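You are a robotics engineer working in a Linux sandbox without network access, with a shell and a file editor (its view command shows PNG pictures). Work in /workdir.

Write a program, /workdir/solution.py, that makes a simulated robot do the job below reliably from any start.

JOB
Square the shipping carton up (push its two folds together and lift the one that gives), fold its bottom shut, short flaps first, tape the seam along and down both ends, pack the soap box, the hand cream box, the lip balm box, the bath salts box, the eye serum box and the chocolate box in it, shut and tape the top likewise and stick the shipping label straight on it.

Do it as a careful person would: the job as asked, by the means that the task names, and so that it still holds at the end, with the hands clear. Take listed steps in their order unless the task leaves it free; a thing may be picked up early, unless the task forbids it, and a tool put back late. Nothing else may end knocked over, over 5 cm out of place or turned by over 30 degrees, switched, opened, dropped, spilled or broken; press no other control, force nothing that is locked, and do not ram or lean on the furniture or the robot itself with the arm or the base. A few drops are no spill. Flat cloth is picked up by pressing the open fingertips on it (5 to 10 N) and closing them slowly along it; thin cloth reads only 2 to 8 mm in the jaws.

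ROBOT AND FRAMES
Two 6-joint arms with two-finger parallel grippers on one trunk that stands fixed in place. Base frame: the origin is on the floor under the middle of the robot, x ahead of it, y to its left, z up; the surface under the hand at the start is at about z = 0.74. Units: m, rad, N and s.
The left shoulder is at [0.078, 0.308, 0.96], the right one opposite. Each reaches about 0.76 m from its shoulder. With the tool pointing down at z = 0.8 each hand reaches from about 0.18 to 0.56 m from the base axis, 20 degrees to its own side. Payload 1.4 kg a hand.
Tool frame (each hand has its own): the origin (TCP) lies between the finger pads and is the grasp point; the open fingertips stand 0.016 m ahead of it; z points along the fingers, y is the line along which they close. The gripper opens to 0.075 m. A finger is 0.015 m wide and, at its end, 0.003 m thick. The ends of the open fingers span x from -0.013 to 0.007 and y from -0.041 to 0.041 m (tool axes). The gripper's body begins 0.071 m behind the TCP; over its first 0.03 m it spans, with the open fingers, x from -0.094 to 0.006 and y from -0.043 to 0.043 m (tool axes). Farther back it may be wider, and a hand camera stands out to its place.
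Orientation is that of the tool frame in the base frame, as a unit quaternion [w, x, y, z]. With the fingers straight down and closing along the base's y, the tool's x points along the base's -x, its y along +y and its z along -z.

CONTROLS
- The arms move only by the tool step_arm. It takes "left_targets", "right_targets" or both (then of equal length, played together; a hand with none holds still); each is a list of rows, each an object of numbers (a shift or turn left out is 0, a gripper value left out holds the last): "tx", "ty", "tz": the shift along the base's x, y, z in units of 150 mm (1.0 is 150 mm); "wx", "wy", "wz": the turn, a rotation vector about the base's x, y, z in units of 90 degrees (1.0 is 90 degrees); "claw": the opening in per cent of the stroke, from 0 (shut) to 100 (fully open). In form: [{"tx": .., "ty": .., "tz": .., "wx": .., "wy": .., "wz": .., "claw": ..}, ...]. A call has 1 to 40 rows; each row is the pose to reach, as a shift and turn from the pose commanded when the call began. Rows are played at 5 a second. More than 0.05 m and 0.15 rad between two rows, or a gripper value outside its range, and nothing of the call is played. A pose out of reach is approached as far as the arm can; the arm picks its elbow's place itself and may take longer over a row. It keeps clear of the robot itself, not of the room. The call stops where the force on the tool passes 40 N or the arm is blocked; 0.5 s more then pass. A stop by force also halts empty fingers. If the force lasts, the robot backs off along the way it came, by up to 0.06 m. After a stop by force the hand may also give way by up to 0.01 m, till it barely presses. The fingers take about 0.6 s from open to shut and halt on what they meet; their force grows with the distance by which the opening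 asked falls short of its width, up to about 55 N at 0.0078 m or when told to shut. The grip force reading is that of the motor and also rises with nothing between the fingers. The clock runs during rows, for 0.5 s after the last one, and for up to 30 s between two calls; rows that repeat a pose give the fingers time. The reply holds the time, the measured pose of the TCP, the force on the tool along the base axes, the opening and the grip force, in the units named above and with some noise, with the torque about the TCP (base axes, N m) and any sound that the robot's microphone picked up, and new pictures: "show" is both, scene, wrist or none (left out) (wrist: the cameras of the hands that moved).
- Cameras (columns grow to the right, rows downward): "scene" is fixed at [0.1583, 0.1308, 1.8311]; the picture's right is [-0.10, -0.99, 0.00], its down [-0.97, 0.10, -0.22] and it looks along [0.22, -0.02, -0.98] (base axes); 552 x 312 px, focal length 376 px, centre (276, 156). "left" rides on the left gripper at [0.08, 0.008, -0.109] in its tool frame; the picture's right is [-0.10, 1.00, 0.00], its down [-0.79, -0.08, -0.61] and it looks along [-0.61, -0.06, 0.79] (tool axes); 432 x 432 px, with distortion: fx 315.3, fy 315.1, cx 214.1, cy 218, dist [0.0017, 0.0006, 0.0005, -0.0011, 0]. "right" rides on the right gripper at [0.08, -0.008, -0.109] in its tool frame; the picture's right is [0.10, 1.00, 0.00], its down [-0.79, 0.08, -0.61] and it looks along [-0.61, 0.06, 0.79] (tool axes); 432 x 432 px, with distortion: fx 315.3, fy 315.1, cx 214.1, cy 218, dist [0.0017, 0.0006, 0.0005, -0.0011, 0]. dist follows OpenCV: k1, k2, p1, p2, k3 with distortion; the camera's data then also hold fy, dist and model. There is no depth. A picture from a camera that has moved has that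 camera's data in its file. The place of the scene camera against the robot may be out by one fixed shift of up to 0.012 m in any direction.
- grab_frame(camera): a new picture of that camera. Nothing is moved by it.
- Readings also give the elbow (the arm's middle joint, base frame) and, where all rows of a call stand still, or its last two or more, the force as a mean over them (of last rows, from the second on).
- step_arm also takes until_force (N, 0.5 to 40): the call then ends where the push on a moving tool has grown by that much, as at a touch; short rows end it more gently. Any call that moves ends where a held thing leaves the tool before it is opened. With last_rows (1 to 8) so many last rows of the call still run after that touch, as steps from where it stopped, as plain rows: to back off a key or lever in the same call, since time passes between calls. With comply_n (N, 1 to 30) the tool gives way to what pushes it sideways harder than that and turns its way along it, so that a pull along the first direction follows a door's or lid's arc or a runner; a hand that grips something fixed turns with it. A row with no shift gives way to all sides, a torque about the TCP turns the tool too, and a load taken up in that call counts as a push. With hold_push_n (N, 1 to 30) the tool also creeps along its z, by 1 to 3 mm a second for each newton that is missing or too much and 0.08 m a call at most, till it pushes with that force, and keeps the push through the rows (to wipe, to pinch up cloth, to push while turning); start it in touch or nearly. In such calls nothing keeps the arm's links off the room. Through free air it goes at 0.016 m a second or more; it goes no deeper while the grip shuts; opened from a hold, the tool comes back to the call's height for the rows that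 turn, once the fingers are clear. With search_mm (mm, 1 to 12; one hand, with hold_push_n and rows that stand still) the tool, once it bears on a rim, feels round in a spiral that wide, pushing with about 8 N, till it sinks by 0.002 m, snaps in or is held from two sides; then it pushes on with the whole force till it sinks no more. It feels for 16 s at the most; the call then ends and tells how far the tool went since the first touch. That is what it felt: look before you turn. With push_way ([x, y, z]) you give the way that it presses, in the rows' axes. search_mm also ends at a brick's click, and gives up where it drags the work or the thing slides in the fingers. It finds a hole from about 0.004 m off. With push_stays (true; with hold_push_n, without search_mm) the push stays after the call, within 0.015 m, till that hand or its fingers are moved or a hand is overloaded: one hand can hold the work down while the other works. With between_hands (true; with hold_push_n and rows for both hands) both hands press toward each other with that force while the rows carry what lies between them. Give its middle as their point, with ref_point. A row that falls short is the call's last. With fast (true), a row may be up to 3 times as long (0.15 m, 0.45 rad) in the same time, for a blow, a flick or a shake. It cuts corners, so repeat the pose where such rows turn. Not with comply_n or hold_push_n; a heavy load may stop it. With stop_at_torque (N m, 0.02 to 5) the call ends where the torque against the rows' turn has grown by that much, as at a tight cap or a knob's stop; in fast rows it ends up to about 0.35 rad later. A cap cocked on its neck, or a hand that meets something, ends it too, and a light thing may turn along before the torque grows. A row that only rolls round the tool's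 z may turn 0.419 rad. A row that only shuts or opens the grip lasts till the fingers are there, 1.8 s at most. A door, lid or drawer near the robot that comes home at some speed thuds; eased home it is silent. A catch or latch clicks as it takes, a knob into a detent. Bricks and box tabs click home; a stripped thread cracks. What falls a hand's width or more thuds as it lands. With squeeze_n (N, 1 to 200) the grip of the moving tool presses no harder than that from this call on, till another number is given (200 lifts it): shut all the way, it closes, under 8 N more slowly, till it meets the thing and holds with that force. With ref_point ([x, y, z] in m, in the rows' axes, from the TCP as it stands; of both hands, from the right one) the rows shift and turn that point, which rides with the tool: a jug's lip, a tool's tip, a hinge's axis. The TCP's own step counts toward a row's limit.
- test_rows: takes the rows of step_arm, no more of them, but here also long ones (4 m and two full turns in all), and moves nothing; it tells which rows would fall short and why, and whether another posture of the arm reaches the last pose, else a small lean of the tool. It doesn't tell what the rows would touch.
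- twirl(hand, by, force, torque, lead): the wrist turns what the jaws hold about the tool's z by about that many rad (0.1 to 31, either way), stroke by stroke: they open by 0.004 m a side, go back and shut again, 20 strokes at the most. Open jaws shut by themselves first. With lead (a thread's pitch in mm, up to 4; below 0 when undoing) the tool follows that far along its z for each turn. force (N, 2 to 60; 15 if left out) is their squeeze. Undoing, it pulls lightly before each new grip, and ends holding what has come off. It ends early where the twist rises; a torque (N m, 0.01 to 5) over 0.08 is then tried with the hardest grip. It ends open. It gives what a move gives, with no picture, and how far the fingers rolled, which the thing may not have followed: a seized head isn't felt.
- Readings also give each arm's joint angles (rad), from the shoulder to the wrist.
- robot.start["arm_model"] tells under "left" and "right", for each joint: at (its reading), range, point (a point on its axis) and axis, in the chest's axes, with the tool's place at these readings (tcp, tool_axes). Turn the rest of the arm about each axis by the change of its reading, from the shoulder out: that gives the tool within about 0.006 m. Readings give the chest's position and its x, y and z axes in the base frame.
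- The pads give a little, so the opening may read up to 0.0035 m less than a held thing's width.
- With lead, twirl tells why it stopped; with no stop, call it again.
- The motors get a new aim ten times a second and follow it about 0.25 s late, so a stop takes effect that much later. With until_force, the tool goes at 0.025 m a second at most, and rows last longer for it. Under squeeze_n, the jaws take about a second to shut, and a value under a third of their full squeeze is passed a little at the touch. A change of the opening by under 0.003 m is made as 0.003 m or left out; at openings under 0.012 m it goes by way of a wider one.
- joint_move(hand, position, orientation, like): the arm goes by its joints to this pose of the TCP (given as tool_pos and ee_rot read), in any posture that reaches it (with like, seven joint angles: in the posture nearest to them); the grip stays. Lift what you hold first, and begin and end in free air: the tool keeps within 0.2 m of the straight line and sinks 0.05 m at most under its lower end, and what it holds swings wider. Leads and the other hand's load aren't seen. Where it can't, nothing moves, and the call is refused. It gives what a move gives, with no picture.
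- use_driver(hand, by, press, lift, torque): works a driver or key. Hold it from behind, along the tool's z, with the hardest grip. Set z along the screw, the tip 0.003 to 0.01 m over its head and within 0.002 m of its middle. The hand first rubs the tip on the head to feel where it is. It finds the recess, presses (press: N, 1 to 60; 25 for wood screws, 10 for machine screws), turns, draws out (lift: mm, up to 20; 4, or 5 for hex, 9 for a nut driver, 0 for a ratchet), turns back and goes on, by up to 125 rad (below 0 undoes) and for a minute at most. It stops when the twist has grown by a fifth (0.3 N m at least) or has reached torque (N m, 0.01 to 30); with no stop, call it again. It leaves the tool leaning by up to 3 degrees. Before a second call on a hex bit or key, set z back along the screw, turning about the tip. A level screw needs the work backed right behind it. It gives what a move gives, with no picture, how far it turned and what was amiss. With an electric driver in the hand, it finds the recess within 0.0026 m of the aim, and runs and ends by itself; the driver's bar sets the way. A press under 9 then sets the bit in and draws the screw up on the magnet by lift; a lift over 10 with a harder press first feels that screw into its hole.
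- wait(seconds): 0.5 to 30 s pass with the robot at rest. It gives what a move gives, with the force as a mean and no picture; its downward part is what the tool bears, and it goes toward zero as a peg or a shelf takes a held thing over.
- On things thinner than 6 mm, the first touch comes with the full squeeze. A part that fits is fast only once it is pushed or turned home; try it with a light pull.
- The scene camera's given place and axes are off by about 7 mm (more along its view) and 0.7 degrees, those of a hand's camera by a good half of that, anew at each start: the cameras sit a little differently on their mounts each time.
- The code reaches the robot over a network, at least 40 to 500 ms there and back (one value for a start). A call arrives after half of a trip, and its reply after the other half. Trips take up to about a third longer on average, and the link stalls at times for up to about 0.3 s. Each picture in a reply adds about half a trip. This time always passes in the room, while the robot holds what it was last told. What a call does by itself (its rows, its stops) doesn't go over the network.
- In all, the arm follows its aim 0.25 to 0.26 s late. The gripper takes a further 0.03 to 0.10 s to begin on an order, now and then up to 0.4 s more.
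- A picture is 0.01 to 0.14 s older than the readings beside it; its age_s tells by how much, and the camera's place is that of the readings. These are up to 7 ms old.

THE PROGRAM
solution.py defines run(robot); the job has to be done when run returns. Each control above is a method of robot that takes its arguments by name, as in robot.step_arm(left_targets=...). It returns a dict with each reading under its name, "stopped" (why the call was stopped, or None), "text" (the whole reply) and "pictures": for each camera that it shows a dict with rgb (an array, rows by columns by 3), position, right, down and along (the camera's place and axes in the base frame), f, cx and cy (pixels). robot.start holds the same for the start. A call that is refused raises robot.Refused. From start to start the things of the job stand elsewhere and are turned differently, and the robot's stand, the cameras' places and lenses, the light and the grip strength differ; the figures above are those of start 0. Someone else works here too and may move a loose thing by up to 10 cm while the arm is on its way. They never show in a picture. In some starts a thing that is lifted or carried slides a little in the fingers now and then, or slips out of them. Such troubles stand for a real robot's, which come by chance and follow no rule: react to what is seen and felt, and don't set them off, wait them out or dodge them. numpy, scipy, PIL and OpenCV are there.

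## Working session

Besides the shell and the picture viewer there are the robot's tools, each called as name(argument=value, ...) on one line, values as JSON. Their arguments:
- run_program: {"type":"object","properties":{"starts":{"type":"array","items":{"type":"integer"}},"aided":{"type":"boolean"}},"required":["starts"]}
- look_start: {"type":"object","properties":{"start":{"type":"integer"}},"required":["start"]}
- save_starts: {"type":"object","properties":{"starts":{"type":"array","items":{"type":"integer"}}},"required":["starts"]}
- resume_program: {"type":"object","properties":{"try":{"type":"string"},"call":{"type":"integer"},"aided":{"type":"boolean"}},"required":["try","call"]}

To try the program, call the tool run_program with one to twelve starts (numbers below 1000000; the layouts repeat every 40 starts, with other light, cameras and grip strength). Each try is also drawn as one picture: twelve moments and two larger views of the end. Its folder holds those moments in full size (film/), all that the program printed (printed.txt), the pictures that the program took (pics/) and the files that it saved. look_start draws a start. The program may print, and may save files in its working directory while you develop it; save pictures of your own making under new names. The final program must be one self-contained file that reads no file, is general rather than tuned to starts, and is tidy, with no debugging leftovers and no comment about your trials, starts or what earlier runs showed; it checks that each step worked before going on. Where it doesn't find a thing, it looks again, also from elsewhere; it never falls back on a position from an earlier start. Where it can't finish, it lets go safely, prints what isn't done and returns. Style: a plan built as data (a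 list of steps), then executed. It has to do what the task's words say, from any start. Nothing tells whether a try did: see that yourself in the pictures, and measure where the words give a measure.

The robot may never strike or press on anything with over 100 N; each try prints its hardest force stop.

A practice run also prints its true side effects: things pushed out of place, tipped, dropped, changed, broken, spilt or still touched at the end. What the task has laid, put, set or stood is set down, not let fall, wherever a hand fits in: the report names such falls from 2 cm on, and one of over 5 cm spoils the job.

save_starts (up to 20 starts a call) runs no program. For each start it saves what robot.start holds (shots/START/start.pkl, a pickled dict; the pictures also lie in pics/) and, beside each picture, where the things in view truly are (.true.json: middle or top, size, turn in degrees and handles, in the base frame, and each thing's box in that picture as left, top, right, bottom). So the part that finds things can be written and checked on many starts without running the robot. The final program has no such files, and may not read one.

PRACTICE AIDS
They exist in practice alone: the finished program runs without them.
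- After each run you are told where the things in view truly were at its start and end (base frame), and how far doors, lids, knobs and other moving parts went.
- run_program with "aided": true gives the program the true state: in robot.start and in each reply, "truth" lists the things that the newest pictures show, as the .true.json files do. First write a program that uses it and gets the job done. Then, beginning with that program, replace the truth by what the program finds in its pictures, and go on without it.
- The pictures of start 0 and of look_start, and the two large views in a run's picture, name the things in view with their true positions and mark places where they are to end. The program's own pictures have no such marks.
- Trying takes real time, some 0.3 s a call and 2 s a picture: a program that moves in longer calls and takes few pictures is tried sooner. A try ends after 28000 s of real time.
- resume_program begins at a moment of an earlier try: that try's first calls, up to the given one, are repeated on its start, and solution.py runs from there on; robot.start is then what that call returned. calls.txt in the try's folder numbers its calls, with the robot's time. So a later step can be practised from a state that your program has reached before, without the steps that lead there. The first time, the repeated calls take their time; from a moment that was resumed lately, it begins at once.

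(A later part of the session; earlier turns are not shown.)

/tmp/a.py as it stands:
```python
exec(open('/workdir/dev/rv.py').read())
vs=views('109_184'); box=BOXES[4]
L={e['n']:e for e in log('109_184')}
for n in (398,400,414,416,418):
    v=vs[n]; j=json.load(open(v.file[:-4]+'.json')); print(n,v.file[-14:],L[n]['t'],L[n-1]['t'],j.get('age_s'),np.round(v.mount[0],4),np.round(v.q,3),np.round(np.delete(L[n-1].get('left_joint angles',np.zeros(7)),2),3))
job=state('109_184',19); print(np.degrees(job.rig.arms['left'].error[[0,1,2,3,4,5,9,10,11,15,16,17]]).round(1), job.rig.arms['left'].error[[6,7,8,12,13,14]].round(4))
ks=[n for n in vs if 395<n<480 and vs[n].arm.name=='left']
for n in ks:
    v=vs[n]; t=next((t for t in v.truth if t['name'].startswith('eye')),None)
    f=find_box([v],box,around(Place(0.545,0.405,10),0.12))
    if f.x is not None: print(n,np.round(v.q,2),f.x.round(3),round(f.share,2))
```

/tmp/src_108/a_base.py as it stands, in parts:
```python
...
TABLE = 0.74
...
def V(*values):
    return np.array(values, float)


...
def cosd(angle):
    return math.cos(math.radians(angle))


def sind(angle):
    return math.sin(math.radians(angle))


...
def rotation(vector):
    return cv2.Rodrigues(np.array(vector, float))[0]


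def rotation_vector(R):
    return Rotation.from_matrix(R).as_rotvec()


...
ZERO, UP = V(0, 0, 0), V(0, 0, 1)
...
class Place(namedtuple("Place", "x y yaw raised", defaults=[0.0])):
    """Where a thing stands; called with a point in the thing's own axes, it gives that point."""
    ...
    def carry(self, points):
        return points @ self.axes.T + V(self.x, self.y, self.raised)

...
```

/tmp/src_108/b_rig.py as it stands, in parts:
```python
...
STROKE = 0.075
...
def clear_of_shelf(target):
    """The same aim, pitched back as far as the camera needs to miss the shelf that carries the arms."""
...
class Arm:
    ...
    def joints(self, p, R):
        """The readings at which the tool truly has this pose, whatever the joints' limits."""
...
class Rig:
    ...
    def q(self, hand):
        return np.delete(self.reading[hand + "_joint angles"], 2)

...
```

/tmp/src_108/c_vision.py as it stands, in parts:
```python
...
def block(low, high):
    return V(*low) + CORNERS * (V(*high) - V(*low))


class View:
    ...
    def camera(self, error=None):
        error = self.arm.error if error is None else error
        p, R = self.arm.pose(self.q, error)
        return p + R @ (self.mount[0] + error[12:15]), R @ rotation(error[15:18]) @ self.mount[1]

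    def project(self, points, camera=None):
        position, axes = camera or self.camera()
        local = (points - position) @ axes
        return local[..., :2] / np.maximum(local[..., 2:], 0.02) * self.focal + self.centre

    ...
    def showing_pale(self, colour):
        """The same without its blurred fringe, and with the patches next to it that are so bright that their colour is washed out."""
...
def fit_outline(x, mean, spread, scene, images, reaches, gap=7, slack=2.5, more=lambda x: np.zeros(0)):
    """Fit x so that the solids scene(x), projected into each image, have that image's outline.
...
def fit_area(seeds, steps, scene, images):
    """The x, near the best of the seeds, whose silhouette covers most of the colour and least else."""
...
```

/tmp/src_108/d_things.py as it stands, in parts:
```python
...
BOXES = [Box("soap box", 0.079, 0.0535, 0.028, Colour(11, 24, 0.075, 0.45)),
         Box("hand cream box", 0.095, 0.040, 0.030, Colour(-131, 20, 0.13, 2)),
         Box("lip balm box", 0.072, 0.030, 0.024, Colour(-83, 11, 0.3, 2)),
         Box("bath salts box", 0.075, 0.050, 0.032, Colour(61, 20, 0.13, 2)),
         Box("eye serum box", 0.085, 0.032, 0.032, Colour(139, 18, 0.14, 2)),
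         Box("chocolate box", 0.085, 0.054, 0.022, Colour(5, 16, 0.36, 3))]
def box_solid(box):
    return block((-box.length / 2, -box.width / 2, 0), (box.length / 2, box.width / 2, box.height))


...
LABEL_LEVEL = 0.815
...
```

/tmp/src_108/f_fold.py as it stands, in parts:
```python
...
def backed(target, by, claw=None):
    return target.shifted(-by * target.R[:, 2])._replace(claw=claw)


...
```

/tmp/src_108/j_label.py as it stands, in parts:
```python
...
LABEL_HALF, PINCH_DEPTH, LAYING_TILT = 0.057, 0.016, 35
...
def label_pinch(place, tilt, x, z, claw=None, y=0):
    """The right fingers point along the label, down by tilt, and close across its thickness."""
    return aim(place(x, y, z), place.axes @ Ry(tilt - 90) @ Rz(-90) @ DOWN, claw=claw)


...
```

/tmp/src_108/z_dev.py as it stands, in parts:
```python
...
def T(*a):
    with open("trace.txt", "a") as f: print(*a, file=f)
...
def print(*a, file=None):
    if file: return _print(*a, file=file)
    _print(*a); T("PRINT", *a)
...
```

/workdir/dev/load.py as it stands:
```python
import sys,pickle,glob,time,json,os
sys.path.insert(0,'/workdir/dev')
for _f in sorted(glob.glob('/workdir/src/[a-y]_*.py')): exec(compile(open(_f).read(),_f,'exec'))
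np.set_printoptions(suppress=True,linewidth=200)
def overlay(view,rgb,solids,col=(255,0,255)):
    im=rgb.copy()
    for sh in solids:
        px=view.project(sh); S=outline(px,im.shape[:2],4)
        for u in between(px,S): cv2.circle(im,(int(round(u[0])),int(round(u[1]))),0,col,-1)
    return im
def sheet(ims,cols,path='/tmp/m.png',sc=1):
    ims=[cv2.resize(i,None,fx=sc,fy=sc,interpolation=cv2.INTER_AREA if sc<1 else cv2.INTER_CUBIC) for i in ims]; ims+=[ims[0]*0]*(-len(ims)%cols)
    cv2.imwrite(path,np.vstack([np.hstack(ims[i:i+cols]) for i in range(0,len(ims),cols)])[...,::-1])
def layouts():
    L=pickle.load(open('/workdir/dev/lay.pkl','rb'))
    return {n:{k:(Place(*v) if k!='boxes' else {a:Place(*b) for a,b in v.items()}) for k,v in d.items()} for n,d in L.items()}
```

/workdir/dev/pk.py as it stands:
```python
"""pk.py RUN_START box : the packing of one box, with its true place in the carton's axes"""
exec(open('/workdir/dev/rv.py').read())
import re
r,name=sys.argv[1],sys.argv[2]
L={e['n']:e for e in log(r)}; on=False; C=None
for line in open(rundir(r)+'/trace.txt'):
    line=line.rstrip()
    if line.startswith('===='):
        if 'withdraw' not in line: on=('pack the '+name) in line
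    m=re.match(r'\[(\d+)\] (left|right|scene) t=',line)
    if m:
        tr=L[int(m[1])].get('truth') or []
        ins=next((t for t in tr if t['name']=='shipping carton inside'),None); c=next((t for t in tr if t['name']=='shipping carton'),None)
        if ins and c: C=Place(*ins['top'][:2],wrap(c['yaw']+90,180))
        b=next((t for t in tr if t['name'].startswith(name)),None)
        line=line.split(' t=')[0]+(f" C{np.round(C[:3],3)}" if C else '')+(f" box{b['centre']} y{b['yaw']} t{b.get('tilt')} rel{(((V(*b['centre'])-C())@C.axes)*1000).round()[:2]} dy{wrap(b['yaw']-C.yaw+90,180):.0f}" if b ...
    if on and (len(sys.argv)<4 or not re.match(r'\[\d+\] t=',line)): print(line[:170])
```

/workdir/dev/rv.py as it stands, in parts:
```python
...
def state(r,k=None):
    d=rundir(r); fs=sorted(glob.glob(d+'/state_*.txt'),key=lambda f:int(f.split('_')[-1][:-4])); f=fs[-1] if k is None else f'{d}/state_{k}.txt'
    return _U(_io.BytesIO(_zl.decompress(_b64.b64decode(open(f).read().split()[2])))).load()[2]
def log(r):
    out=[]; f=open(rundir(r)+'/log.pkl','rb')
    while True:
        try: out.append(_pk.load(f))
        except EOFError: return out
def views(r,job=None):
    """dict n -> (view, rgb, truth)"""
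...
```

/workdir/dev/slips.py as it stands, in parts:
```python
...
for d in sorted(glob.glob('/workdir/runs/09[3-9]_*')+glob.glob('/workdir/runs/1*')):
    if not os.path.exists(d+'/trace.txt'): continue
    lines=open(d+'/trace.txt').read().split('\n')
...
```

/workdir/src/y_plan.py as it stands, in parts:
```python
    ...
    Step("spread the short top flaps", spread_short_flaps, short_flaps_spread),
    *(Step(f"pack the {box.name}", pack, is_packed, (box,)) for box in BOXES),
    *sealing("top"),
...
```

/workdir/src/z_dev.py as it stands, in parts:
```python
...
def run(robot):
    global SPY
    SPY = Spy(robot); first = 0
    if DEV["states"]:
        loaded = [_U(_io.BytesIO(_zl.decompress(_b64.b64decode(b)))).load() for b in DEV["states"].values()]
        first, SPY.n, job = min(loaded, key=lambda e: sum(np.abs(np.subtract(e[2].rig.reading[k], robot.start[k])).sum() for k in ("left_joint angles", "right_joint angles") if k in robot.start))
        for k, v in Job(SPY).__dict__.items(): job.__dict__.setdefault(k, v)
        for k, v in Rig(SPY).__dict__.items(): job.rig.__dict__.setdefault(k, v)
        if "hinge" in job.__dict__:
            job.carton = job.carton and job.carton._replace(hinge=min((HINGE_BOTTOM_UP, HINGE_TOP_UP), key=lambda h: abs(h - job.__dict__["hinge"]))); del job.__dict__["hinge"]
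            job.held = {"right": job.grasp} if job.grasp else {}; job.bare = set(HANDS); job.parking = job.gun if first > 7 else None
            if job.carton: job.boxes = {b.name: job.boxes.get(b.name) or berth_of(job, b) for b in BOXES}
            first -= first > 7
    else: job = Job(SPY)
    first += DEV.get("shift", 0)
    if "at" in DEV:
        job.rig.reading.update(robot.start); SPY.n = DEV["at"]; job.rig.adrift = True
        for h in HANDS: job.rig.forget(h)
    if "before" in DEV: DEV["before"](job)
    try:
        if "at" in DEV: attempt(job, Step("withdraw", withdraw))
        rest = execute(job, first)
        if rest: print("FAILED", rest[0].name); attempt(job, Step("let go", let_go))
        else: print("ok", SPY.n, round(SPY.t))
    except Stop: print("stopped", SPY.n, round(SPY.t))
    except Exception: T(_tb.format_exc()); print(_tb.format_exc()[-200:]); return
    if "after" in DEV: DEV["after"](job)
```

```bash
cd /workdir && sed -i "s/L\[n\]\['t'\],L\[n-1\]\['t'\],//" /tmp/a.py && python3 /tmp/a.py; python3 - <<'E'
exec(open('/workdir/dev/rv.py').read())
L={e['n']:e for e in log('109_184')}
print(L[398]['text'][:600]); print(list(L[398])); print(L[397]['text'][-400:])
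E
cat runs/109_start184/pics/398_left.json | tr -d ' \n' | cut -c1-600
```

```text
398 s/452_left.png 0.025 [ 0.0794  0.0068 -0.1079] [-0.192  1.066  0.459  1.566  1.585  0.024] [-0.192  1.066  0.459  1.566  1.585  0.024]
400 s/454_left.png 0.024 [ 0.0796  0.0071 -0.1068] [ 0.654 -0.471  2.073  1.131  1.737 -1.044] [ 0.654 -0.471  2.073  1.131  1.737 -1.044]
414 s/469_left.png 0.04 [ 0.0797  0.0075 -0.1092] [-0.047  0.166  1.438  1.525  1.716 -0.368] [-0.047  0.166  1.438  1.525  1.716 -0.368]
416 s/471_left.png 0.024 [ 0.0805  0.0073 -0.1087] [-0.833 -0.024  1.888  1.522  1.264  0.646] [-0.833 -0.024  1.888  1.522  1.264  0.646]
418 s/473_left.png 0.032 [ 0.0786  0.0066 -0.1073] [-0.199  1.061  0.48   1.548  1.583  0.031] [-0.199  1.061  0.48   1.548  1.583  0.031]
[-0.2  0.5 -1.5 -4.5 -1.5 -2.3  0.3  0.1  0.   0.1 -0.3 -0. ] [-0.0243  0.0013 -0.0022 -0.0002  0.0002 -0.003 ]
398 [-0.19  1.07  0.46  1.57  1.58  0.02] [0.492 0.394 9.628] 0.56
410 [0.32 0.44 1.17 1.53 1.39 1.12] [ 0.55   0.392 24.221] 1.0
414 [-0.05  0.17  1.44  1.52  1.72 -0.37] [ 0.544  0.406 10.19 ] 1.0
416 [-0.83 -0.02  1.89  1.52  1.26  0.65] [ 0.547  0.404 10.494] 1.0
418 [-0.2   1.06  0.48  1.55  1.58  0.03] [0.485 0.391 9.441] 0.57
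424 [0.33 0.44 1.17 1.52 1.4  1.12] [ 0.556  0.386 38.287] 1.0
428 [-0.05  0.16  1.44  1.52  1.71 -0.37] [ 0.545  0.406 10.227] 1.0
430 [-0.83 -0.02  1.88  1.52  1.27  0.64] [ 0.546  0.403 10.378] 1.0
432 [-0.2   1.06  0.48  1.56  1.58  0.03] [ 0.483  0.394 10.51 ] 0.58
438 [0.33 0.44 1.17 1.52 1.39 1.12] [ 0.558  0.389 40.635] 1.0
442 [-0.05  0.16  1.44  1.52  1.71 -0.37] [ 0.543  0.407 10.323] 1.03
444 [-0.83 -0.02  1.89  1.52  1.27  0.64] [ 0.548  0.404 10.448] 1.0
446 [-0.2   1.06  0.48  1.54  1.58  0.03] [ 0.479  0.391 16.965] 0.49
452 [0.32 0.44 1.16 1.53 1.39 1.11] [ 0.555  0.388 37.469] 1.0
456 [-0.05  0.16  1.44  1.52  1.71 -0.37] [ 0.545  0.407 10.328] 1.03
458 [-0.83 -0.03  1.89  1.52  1.27  0.64] [ 0.546  0.403 10.398] 1.0
468 [-0.19  1.05  0.5   1.54  1.59  0.03] [ 0.484  0.396 10.634] 0.58
474 [0.33 0.44 1.17 1.53 1.39 1.12] [ 0.553  0.387 37.662] 0.75
478 [-0.05  0.17  1.44  1.52  1.71 -0.37] [ 0.543  0.406 10.393] 1.03
taken
['n', 'call', 'stopped', 'text', 'taken', 'truth']
ct_force: [0.7, -0.4, -0.3]
right_torque: [-0.02, -0.01, -0.01]
right_opening: 0.0749
right_grip_force: 0.1
right_joint angles: [0.555, -0.548, 0.0, 1.852, 1.497, 1.574, -0.003]
right_elbow: [-0.04, -0.362, 1.1848]
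left joints allow a turn about the tool's z of: [2.094, -2.094]
chest position: [-0.0001, 0.0001, 0.9599]
chest axes: [[1.0, 0.0, 0.0], [0.0, 1.0, 0.0], [0.0, 0.0, 1.0]]
stops so far: 9
{"position":[0.2459,0.309,1.1254],"right":[0.8856,-0.1633,0.4349],"down":[-0.4128,-0.7061,0.5754],"along":[0.2132,-0.689,-0.6928],"f":315.3,"cx":214.1,"cy":218.0,"fy":315.1,"dist":[0.0017,0.0006,0.0005,-0.0011,0],"model":"radial","age_s":0.039}
```

```bash
cd /workdir && cat > /tmp/a.py <<'E'
exec(open('/workdir/dev/rv.py').read())
vs=views('109_184')
for n in (398,418,468):
    v=vs[n]; T={t['name']:t for t in v.truth}
    bs=[BOXES[4],BOXES[5]]; sol=[Place(*T[b.name]['centre'][:2],T[b.name]['yaw']+90).carry(box_solid(b)+TABLE*UP)[None] for b in bs]
    ims=[v.showing_pale(b.colour) for b in bs]
    def scene(x):
        p,R=v.camera(); return [v.project(s,(p+x[:3],rotation(x[3:])@R)) for s in sol]
    for seed in ((0.055,0,0,0,0,0),(0,0,0,0,-0.2,0)):
        x=fit_area([seed],(0.01,0.01,0.01,0.03,0.03,0.03),scene,ims)
        f=fit_outline(x,x,V(.05,.05,.05,.2,.2,.2),scene,ims,(12,8,5,4),3); print(n,f.x[:3].round(3),np.degrees(f.x[3:]).round(1),round(f.share,2),f.count)
    print(v.camera()[0].round(3), json.load(open(v.file[:-4]+'.json'))['position'])
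E
python3 /tmp/a.py; python3 dev/pk.py 109_184 "eye serum" | cut -c1-130 | tail -32 | grep -v fit | head -24
```

```text
398 [ 0.004 -0.001  0.019] [ 1.4 -6.7  0.2] 0.94 146
398 [-0.002 -0.     0.017] [ 1.3 -7.8  0.2] 0.92 143
[0.417 0.385 1.013] [0.4285, 0.3765, 1.0202]
418 [0.014 0.002 0.026] [ 1.5 -6.   0.5] 0.87 125
418 [0.001 0.003 0.022] [ 1.3 -8.4  0.5] 0.88 126
[0.418 0.387 1.009] [0.4296, 0.3786, 1.0169]
468 [0.032 0.004 0.033] [ 0.8 -2.2 -0.2] 0.93 135
468 [ 0.    -0.     0.024] [ 1.5 -8.2  0.3] 0.94 137
[0.417 0.385 1.009] [0.4291, 0.3754, 1.017]
[685] t=1622 | l [0.387 0.384 0.761] e[-0  0  3] r0 F[ 0 -0  2] op31
[686] t=1624 | l [0.388 0.384 0.761] e[0 0 2] r0 F[ 1 -0  0] op48
[687] t=1625 | l [0.377 0.383 0.814] e[-1 -1 -3] r0 F[-0 -0 -1] op48
[688] t=1627 | l [0.415 0.385 0.916] e[-1  1  1] r0 F[-4 -1 -1] op75
[689] left C[0.402 0.084 6.   ] box[0.394, 0.382, 0.756] y-90.0 t90 rel[ 23. 297.] dy-6
[690] t=1630 | l [0.41  0.383 0.769] e[1 0 4] r0 F[-2 -1  1] op52
[691] t=1631 | l [0.409 0.382 0.763] e[ 1 -0  3] r0 F[ 3  1 -1] op52
[692] t=1632 | l [0.409 0.382 0.763] e[ 1 -0  1] r0 F[2 0 0] op52
[693] t=1634 | l [0.407 0.382 0.763] e[-0 -0  1] r0 F[1 0 1] op31
[694] t=1635 | l [0.406 0.383 0.791] e[-3  0 -4] r0 F[-0  0 -1] op31
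[695] t=1639 | l [0.393 0.278 0.932] e[ 1  2 -3] r1 F[ 2  1 -0] op31
[696] t=1641 | l [0.403 0.087 0.928] e[-1  2 -2] r1 F[-4  3 -2] op31
[697] t=1644 | l [0.383 0.137 0.794] e[ 1 -2  2] r1 F[-1  1  0] op31
[698] t=1645 | l [0.385 0.138 0.762] e[ 3 -2  3] r1 F[-2  1  1] op31
[699] t=1646 | l [0.387 0.136 0.76 ] e[ 8 -5  4] r2 F[ 1 -2  0] op31
[700] t=1646 | l [0.386 0.137 0.758] e[12 -8  2] r3 F[ 3 -2 -1] op31
[701] NOTE ['the left forearm leant on something, up to 6 N']
[701] t=1648 | l [0.392 0.134 0.753] e[ 18 -10  14] r4 F[-0 -1  1] op31
[702] NOTE ['the left forearm leant on something, up to 6 N']
[702] t=1649 | l [0.392 0.134 0.753] e[ 18 -10  14] r4 F[0 0 2] op39
[703] NOTE ['the left forearm leant on something, up to 5 N']
[703] t=1652 | l [0.404 0.087 0.923] e[-0  2 -7] r1 F[-1  1 -1] op39
[704] t=1656 | l [0.267 0.202 1.04 ] e[-0 -2  0] r1 F[1 1 1] op75 | r [ 0.251 -0.035  1.026] e[-0 -0  2] r1 F[1 1 1] op75
[705] left C[0.402 0.084 6.   ] box[0.374, 0.13, 0.763] y-174.0 t90 rel[-23.  49.] dy-90
```

```bash
cd /workdir && cat > /tmp/a.py <<'E'
exec(open('/workdir/dev/rv.py').read())
import re
rows=[]
for d in sorted(glob.glob('/workdir/runs/10[489]_*')):
    r=d.split('/')[-1].replace('start','')
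    lines=open(d+'/trace.txt').read().split('\n'); L={e['n']:e for e in log(r)}; name=None
    for i,l in enumerate(lines):
        if l.startswith('===='): name=l.split('pack the ')[1] if 'pack the ' in l else None
        m=re.match(r'\[(\d+)\] left t=',l)
        if name and m and lines[i+1].startswith('    fit') and re.match(r'\[\d+\] t=\d+ \| l [^|]*$',lines[i-1]):
            n=int(m[1]); t=next((t for t in L[n].get('truth') or [] if t['name']==name),None)
            f=re.findall(r'[-\d.]+',lines[i+1]); q=L[n-1].get('left_joint angles')
            if t and q and len(f)==5 and t['centre'][1]>0.2 and t['centre'][2]<0.76: rows.append((q[3],r,n,np.round(q,2).tolist(),((V(*map(float,f[:2]))-t['centre'][:2])*1000).round().tolist(),float(f[3])))
rows.sort()
for row in rows[:34]: print(*row[1:])
import itertools as it
for k,g in it.groupby(rows,key=lambda r:int(r[0]*5)):
    e=np.array([x[4] for x in g]); print(k/5,len(e),np.median(e,0),np.percentile(np.abs(e),90,axis=0))
E
python3 /tmp/a.py; python3 - <<'E'
import pickle,glob
s=pickle.load(open(sorted(glob.glob('/workdir/shots/*/start.pkl'))[0],'rb'))
print([j['range'] for j in s['arm_model']['left']['joints']] if 'joints' in s['arm_model']['left'] else s['arm_model']['left'])
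E
```

```text
108_152 274 [-0.5, 1.1, 0.0, 0.41, 1.52, 1.48, -0.62] [-8.0, -3.0] 1.0
109_182 374 [-0.31, 1.07, 0.0, 0.44, 1.43, 1.45, -0.47] [-5.0, 3.0] 0.99
108_148 348 [-0.16, 1.06, 0.0, 0.45, 1.41, 1.61, 0.34] [1.0, 4.0] 1.0
108_148 346 [-0.16, 1.04, 0.0, 0.45, 1.41, 1.58, 0.34] [-1.0, 5.0] 1.0
104_124 366 [-0.37, 1.06, 0.0, 0.46, 1.45, 1.44, -0.84] [0.0, 4.0] 1.0
109_182 351 [-0.04, 1.05, 0.0, 0.46, 1.51, 1.55, -0.36] [-5.0, 3.0] 1.0
109_184 398 [-0.19, 1.07, 0.0, 0.46, 1.57, 1.58, 0.02] [-53.0, -11.0] 0.56
109_184 510 [-0.19, 1.07, 0.0, 0.47, 1.57, 1.58, 0.03] [-62.0, -10.0] 0.57
109_184 482 [-0.2, 1.06, 0.0, 0.47, 1.57, 1.59, 0.03] [-63.0, -9.0] 0.58
109_184 624 [-0.2, 1.07, 0.0, 0.47, 1.56, 1.58, 0.03] [-67.0, -13.0] 0.54
109_184 432 [-0.2, 1.06, 0.0, 0.48, 1.56, 1.58, 0.03] [-62.0, -11.0] 0.58
109_184 418 [-0.2, 1.06, 0.0, 0.48, 1.55, 1.58, 0.03] [-60.0, -14.0] 0.57
109_184 446 [-0.2, 1.06, 0.0, 0.48, 1.54, 1.58, 0.03] [-66.0, -14.0] 0.49
104_135 348 [-0.01, 1.05, 0.0, 0.48, 1.36, 1.52, -0.33] [4.0, -2.0] 1.0
109_184 638 [-0.2, 1.06, 0.0, 0.48, 1.56, 1.58, 0.03] [-59.0, -10.0] 0.59
109_184 610 [-0.2, 1.06, 0.0, 0.49, 1.56, 1.58, 0.03] [-61.0, -10.0] 0.58
108_152 239 [-0.2, 1.05, 0.0, 0.49, 1.5, 1.57, 0.06] [3.0, -1.0] 1.0
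109_174 387 [-0.09, 1.06, 0.0, 0.49, 1.34, 1.55, -0.27] [9.0, 5.0] 0.99
108_153 370 [-0.37, 1.04, 0.0, 0.49, 1.31, 1.39, -0.92] [11.0, 5.0] 1.0
109_156 398 [-0.51, 1.06, 0.0, 0.49, 1.48, 1.52, -0.23] [14.0, 7.0] 1.0
109_184 560 [-0.2, 1.05, 0.0, 0.49, 1.55, 1.58, 0.03] [-59.0, -9.0] 0.58
109_159 319 [0.07, 1.04, 0.0, 0.49, 1.37, 1.57, 0.15] [6.0, 2.0] 1.0
104_128 347 [-0.22, 1.05, 0.0, 0.49, 1.54, 1.54, -0.55] [3.0, 2.0] 1.0
109_155 345 [-0.33, 1.04, 0.0, 0.5, 1.46, 1.49, -0.61] [1.0, 3.0] 1.0
109_159 354 [-0.11, 1.03, 0.0, 0.5, 1.37, 1.54, -0.13] [4.0, 2.0] 1.0
109_184 532 [-0.19, 1.05, 0.0, 0.5, 1.54, 1.59, 0.03] [-63.0, -9.0] 0.55
108_145 376 [-0.23, 1.06, 0.0, 0.5, 1.39, 1.52, -0.26] [8.0, 4.0] 1.0
109_184 574 [-0.2, 1.05, 0.0, 0.5, 1.54, 1.58, 0.03] [-61.0, -11.0] 0.58
109_154 347 [-0.02, 1.03, 0.0, 0.5, 1.45, 1.49, -0.54] [0.0, 1.0] 1.0
109_174 389 [-0.28, 1.04, 0.0, 0.5, 1.35, 1.46, -0.6] [9.0, 6.0] 1.0
109_184 468 [-0.19, 1.05, 0.0, 0.5, 1.54, 1.59, 0.03] [-61.0, -9.0] 0.58
108_153 372 [-0.39, 1.05, 0.0, 0.5, 1.32, 1.34, -0.95] [1.0, 2.0] 1.0
109_184 496 [-0.2, 1.05, 0.0, 0.5, 1.54, 1.58, 0.03] [-64.0, -11.0] 0.58
108_133 338 [-0.02, 1.05, 0.0, 0.5, 1.29, 1.54, 0.02] [1.0, 1.0] 1.0
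0.4 65 [0. 1.] [61.6 11. ]
0.6 17 [1. 1.] [5.4 2.8]
0.8 22 [1. 0.] [5.8 2. ]
1.0 18 [1.  0.5] [9.  3.3]
1.2 53 [0. 1.] [21.  4.]
1.4 103 [-1.  1.] [22.   5.8]
1.6 36 [-1.  2.] [3.5 4. ]
1.8 57 [-2.  3.] [194.2 244. ]
2.0 11 [-1.  1.] [2. 2.]
{'at': [-0.43337, 0.22637, 0.0, 1.67272, 1.24128, 1.57359, -0.43371], 'range': [[-2.58309, 3.01942], [-1.53589, 2.05949], [0.0, 0.0], [0.03491, 3.05433], [-1.53589, 1.53589], [0.03491, 3.10669], [-2.05949, 2.05949]], 'point': [[0.06, 0.3, -0.0409], [0.0782, 0.3084, 0.0], [0.0782, 0.3084, 0.0], [0.1319, 0.3333, 0.2573], [0.36, 0.4388, 0.2351], [0.3959, 0.4554, 0.1611], [0.36, 0.4389, 0.1258]], 'axis': [[0.0, 0.0, -1.0], [-0.4199, 0.9075, 0.0], [0.0, 0.0, 0.0], [-0.4199, 0.9075, 0.0], [-0.4199, 0.9075, 0.0], [0.9076, 0.4199, 0.0012], [0.0, -0.003, 1.0]], 'slides': [False, False, False, False, False, False, False], 'tcp': [0.316, 0.4393, -0.0052], 'tool_axes': [[-1.0, 0.0003, 0.0], [0.0003, 1.0, 0.003], [0.0, 0.003, -1.0]]}
```

```bash
cd /workdir && cat > /tmp/a.py <<'E'
exec(open('/workdir/dev/rv.py').read())
import pickle
lay=pickle.load(open('/workdir/dev/lay.pkl','rb')); print(sorted((v['label'],k) for k,v in lay.items() if v.get('label'))[:7])
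job=state('109_156',29); rig=job.rig; arm=rig.arms['right']
for place in (job.label, state('109_161',29).label):
  print(place)
  def gape(tilt): return min(0.007 + (PINCH_DEPTH * sind(tilt) + 0.008) / cosd(tilt), STROKE)
  def under(tilt, lift=0, ahead=0, up=0, share=1):
    off = share * gape(tilt) / 2 + lift
    x, z = PINCH_DEPTH * cosd(tilt) + off * sind(tilt), off * cosd(tilt) - PINCH_DEPTH * sind(tilt)
    return label_pinch(place, tilt, x + ahead - LABEL_HALF, z + up + LABEL_LEVEL, share * gape(tilt))
  for tilt in (44,50,56,62,65,68,70,74):
    target, half = under(tilt, -0.007), max(gape(tilt) / 2 + 0.02, 0.043)
    c = block((-0.094, -half, -0.071), (0.006, half, -0.1)) @ target.R.T + target.position
    k=np.argmin(c[:,2]); b=backed(target,0.08)
    print(tilt,target.position.round(3),'low corner',c[k].round(3),'q',arm.joints(target.position,target.R).round(2),'backed',arm.joints(b.position,b.R).round(2), 'shelf',round(np.degrees(np.linalg.norm(rotation_vector(clear_of_shelf(target).R@target.R.T)))))
E
python3 /tmp/a.py
```

```text
[((0.009, -0.526, -49.0), 10), ((0.252, -0.309, -6.0), 36), ((0.296, -0.41, 2.0), 37), ((0.306, -0.421, -7.0), 1), ((0.312, -0.482, -1.0), 20), ((0.32, -0.317, 1.0), 26), ((0.335, -0.423, -1.0), 33)]
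Place(x=np.float64(0.25135509929465805), y=np.float64(-0.3072719180593211), yaw=np.float64(-6.107795005076813), raised=0.0)
44 [ 0.201 -0.302  0.822] low corner [ 0.111 -0.387  0.84 ] q [-1.04 -1.55  3.2   0.96  0.91  0.8 ] backed [-2.41 -0.64  2.91  1.49  0.95 -0.93] shelf 23
50 [ 0.204 -0.302  0.823] low corner [ 0.116 -0.387  0.85 ] q [-0.82 -1.34  3.16  0.78  1.1   0.97] backed [-1.95 -0.98  2.86  1.5   0.85 -0.36] shelf 16
56 [ 0.207 -0.303  0.824] low corner [ 0.123 -0.388  0.858] q [-0.65 -1.1   3.11  0.63  1.23  1.09] backed [-1.29 -1.21  2.82  1.3   0.98  0.45] shelf 9
62 [ 0.212 -0.303  0.824] low corner [ 0.128 -0.389  0.865] q [-0.54 -0.87  3.04  0.55  1.33  1.17] backed [-0.81 -1.15  2.77  1.16  1.22  0.91] shelf 2
65 [ 0.216 -0.303  0.825] low corner [ 0.131 -0.389  0.868] q [-0.49 -0.76  2.99  0.53  1.37  1.2 ] backed [-0.67 -1.06  2.74  1.11  1.3   1.03] shelf 0
68 [ 0.22  -0.304  0.825] low corner [ 0.133 -0.389  0.871] q [-0.45 -0.66  2.95  0.52  1.4   1.23] backed [-0.57 -0.96  2.71  1.07  1.36  1.12] shelf 0
70 [ 0.223 -0.304  0.825] low corner [ 0.135 -0.389  0.872] q [-0.43 -0.59  2.91  0.52  1.42  1.25] backed [-0.51 -0.88  2.68  1.05  1.39  1.17] shelf 0
74 [ 0.224 -0.304  0.823] low corner [ 0.139 -0.39   0.876] q [-0.4  -0.49  2.86  0.53  1.44  1.27] backed [-0.45 -0.77  2.63  1.04  1.43  1.22] shelf 0
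Place(x=np.float64(0.302013843700047), y=np.float64(-0.4192851029154224), yaw=np.float64(-6.88201186286931), raised=0.0)
44 [ 0.252 -0.413  0.822] low corner [ 0.161 -0.497  0.84 ] q [-1.12 -0.08  2.92 -0.19  0.87  0.73] backed [-1.47 -0.44  2.79  0.58  0.75  0.3 ] shelf 9
50 [ 0.255 -0.414  0.823] low corner [ 0.165 -0.497  0.85 ] q [-1.05 -0.12  2.86 -0.04  0.99  0.76] backed [-1.33 -0.48  2.73  0.62  0.88  0.45] shelf 2
56 [ 0.258 -0.414  0.824] low corner [ 0.172 -0.498  0.858] q [-0.97 -0.13  2.78  0.09  1.09  0.79] backed [-1.19 -0.47  2.66  0.66  1.01  0.57] shelf 0
62 [ 0.263 -0.415  0.824] low corner [ 0.177 -0.499  0.865] q [-0.9  -0.1   2.7   0.21  1.19  0.84] backed [-1.05 -0.41  2.57  0.7   1.14  0.69] shelf 0
65 [ 0.266 -0.415  0.825] low corner [ 0.18  -0.499  0.868] q [-0.86 -0.08  2.65  0.26  1.23  0.86] backed [-0.99 -0.37  2.52  0.73  1.2   0.74] shelf 0
68 [ 0.27  -0.415  0.825] low corner [ 0.183 -0.5    0.871] q [-0.83 -0.05  2.6   0.32  1.28  0.89] backed [-0.92 -0.33  2.47  0.75  1.25  0.79] shelf 0
70 [ 0.274 -0.416  0.825] low corner [ 0.185 -0.5    0.872] q [-0.8  -0.02  2.56  0.35  1.31  0.9 ] backed [-0.88 -0.29  2.43  0.77  1.29  0.82] shelf 0
74 [ 0.275 -0.416  0.823] low corner [ 0.189 -0.5    0.876] q [-0.77  0.02  2.51  0.42  1.36  0.93] backed [-0.83 -0.23  2.36  0.81  1.34  0.87] shelf 0
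```

```bash
cd /workdir && cat > /tmp/a.py <<'E'
exec(open('/workdir/dev/rv.py').read())
vs=views('109_156'); ks=[n for n in vs if vs[n].arm.name=='right' and n<45]
out=[]
cands=[]
for n,v in vs.items():
    px=v.project(np.array([(0.18,-0.3,0.89)]))[0]; p,R=v.camera()
    if 20<px[0]<410 and 20<px[1]<200 and (V(0.18,-0.3,0.89)-p)@R[:,2]>0.1: cands.append(n)
print(cands)
for n in cands[:2]+cands[-1:]:
    v=vs[n]; im=v.rgb.copy()
    for a,b,c in (((0.18,-0.45,0.89),(0.18,-0.1,0.89),(255,0,0)),((0.18,-0.45,0.89),(0.1,-0.45,0.89),(255,0,0)),((0.18,-0.45,0.74),(0.18,-0.1,0.74),(0,255,0))):
        pts=v.project(np.linspace(a,b,20)); 
        for p in pts: cv2.circle(im,tuple(np.int32(p)),1,c,-1)
    out.append(im)
cv2.imwrite('/tmp/m.png',np.hstack(out)[...,::-1])
E
python3 /tmp/a.py
```

```text
[561, 576, 591, 606, 621, 636, 651]
```

View /tmp/m.png

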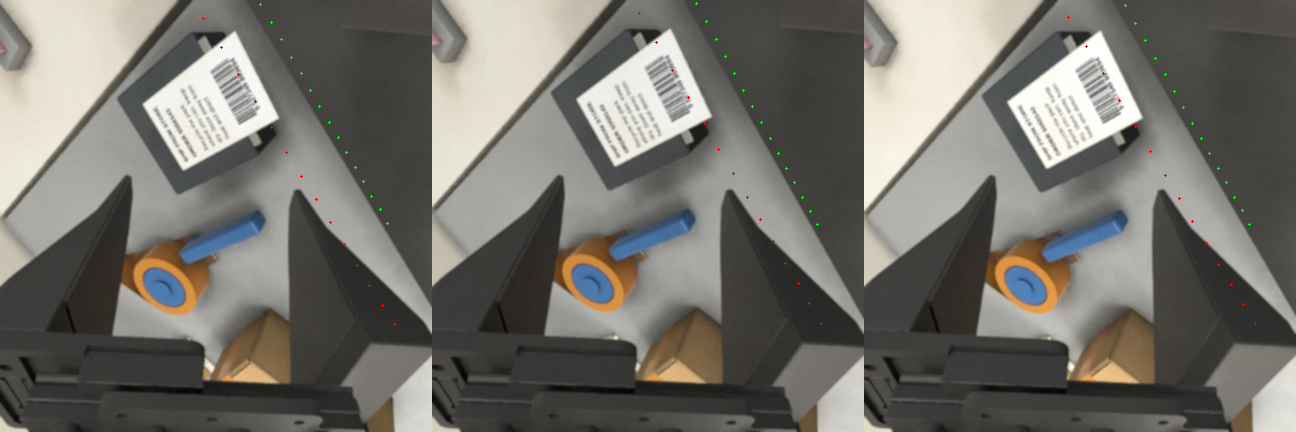

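look_start(start=36)

```text
t: 0.0
left_tool_pos: [0.1571, 0.5411, 1.0291]
left_ee_rot: [-0.005, -0.003, 1.0, 0.004]
left_contact_force: [0.1, 0.7, -0.1]
left_torque: [0.02, -0.01, 0.01]
left_opening: 0.0751
left_grip_force: 0.0
left_joint angles: [-1.033, 0.04, 0.0, 1.59, 1.508, 1.585, -1.026]
left_elbow: [0.0761, 0.326, 1.2241]
right_tool_pos: [0.2683, 0.0475, 0.9544]
right_ee_rot: [-0.002, -0.002, 1.0, 0.0]
right_contact_force: [-0.3, 1.1, 1.0]
right_torque: [-0.02, 0.02, -0.01]
right_opening: 0.0751
right_grip_force: 0.1
right_joint angles: [0.942, 0.644, 0.0, 1.073, 1.426, 1.567, 0.937]
right_elbow: [0.165, -0.1558, 1.171]
chest position: [0.0, -0.0, 0.9599]
chest axes: [[1.0, 0.0, 0.0], [0.0, 1.0, 0.0], [0.0, 0.0, 1.0]]
pictures: runs/110_start36/pics/000_scene.png, runs/110_start36/pics/000_right.png, runs/110_start36/pics/000_left.png
```

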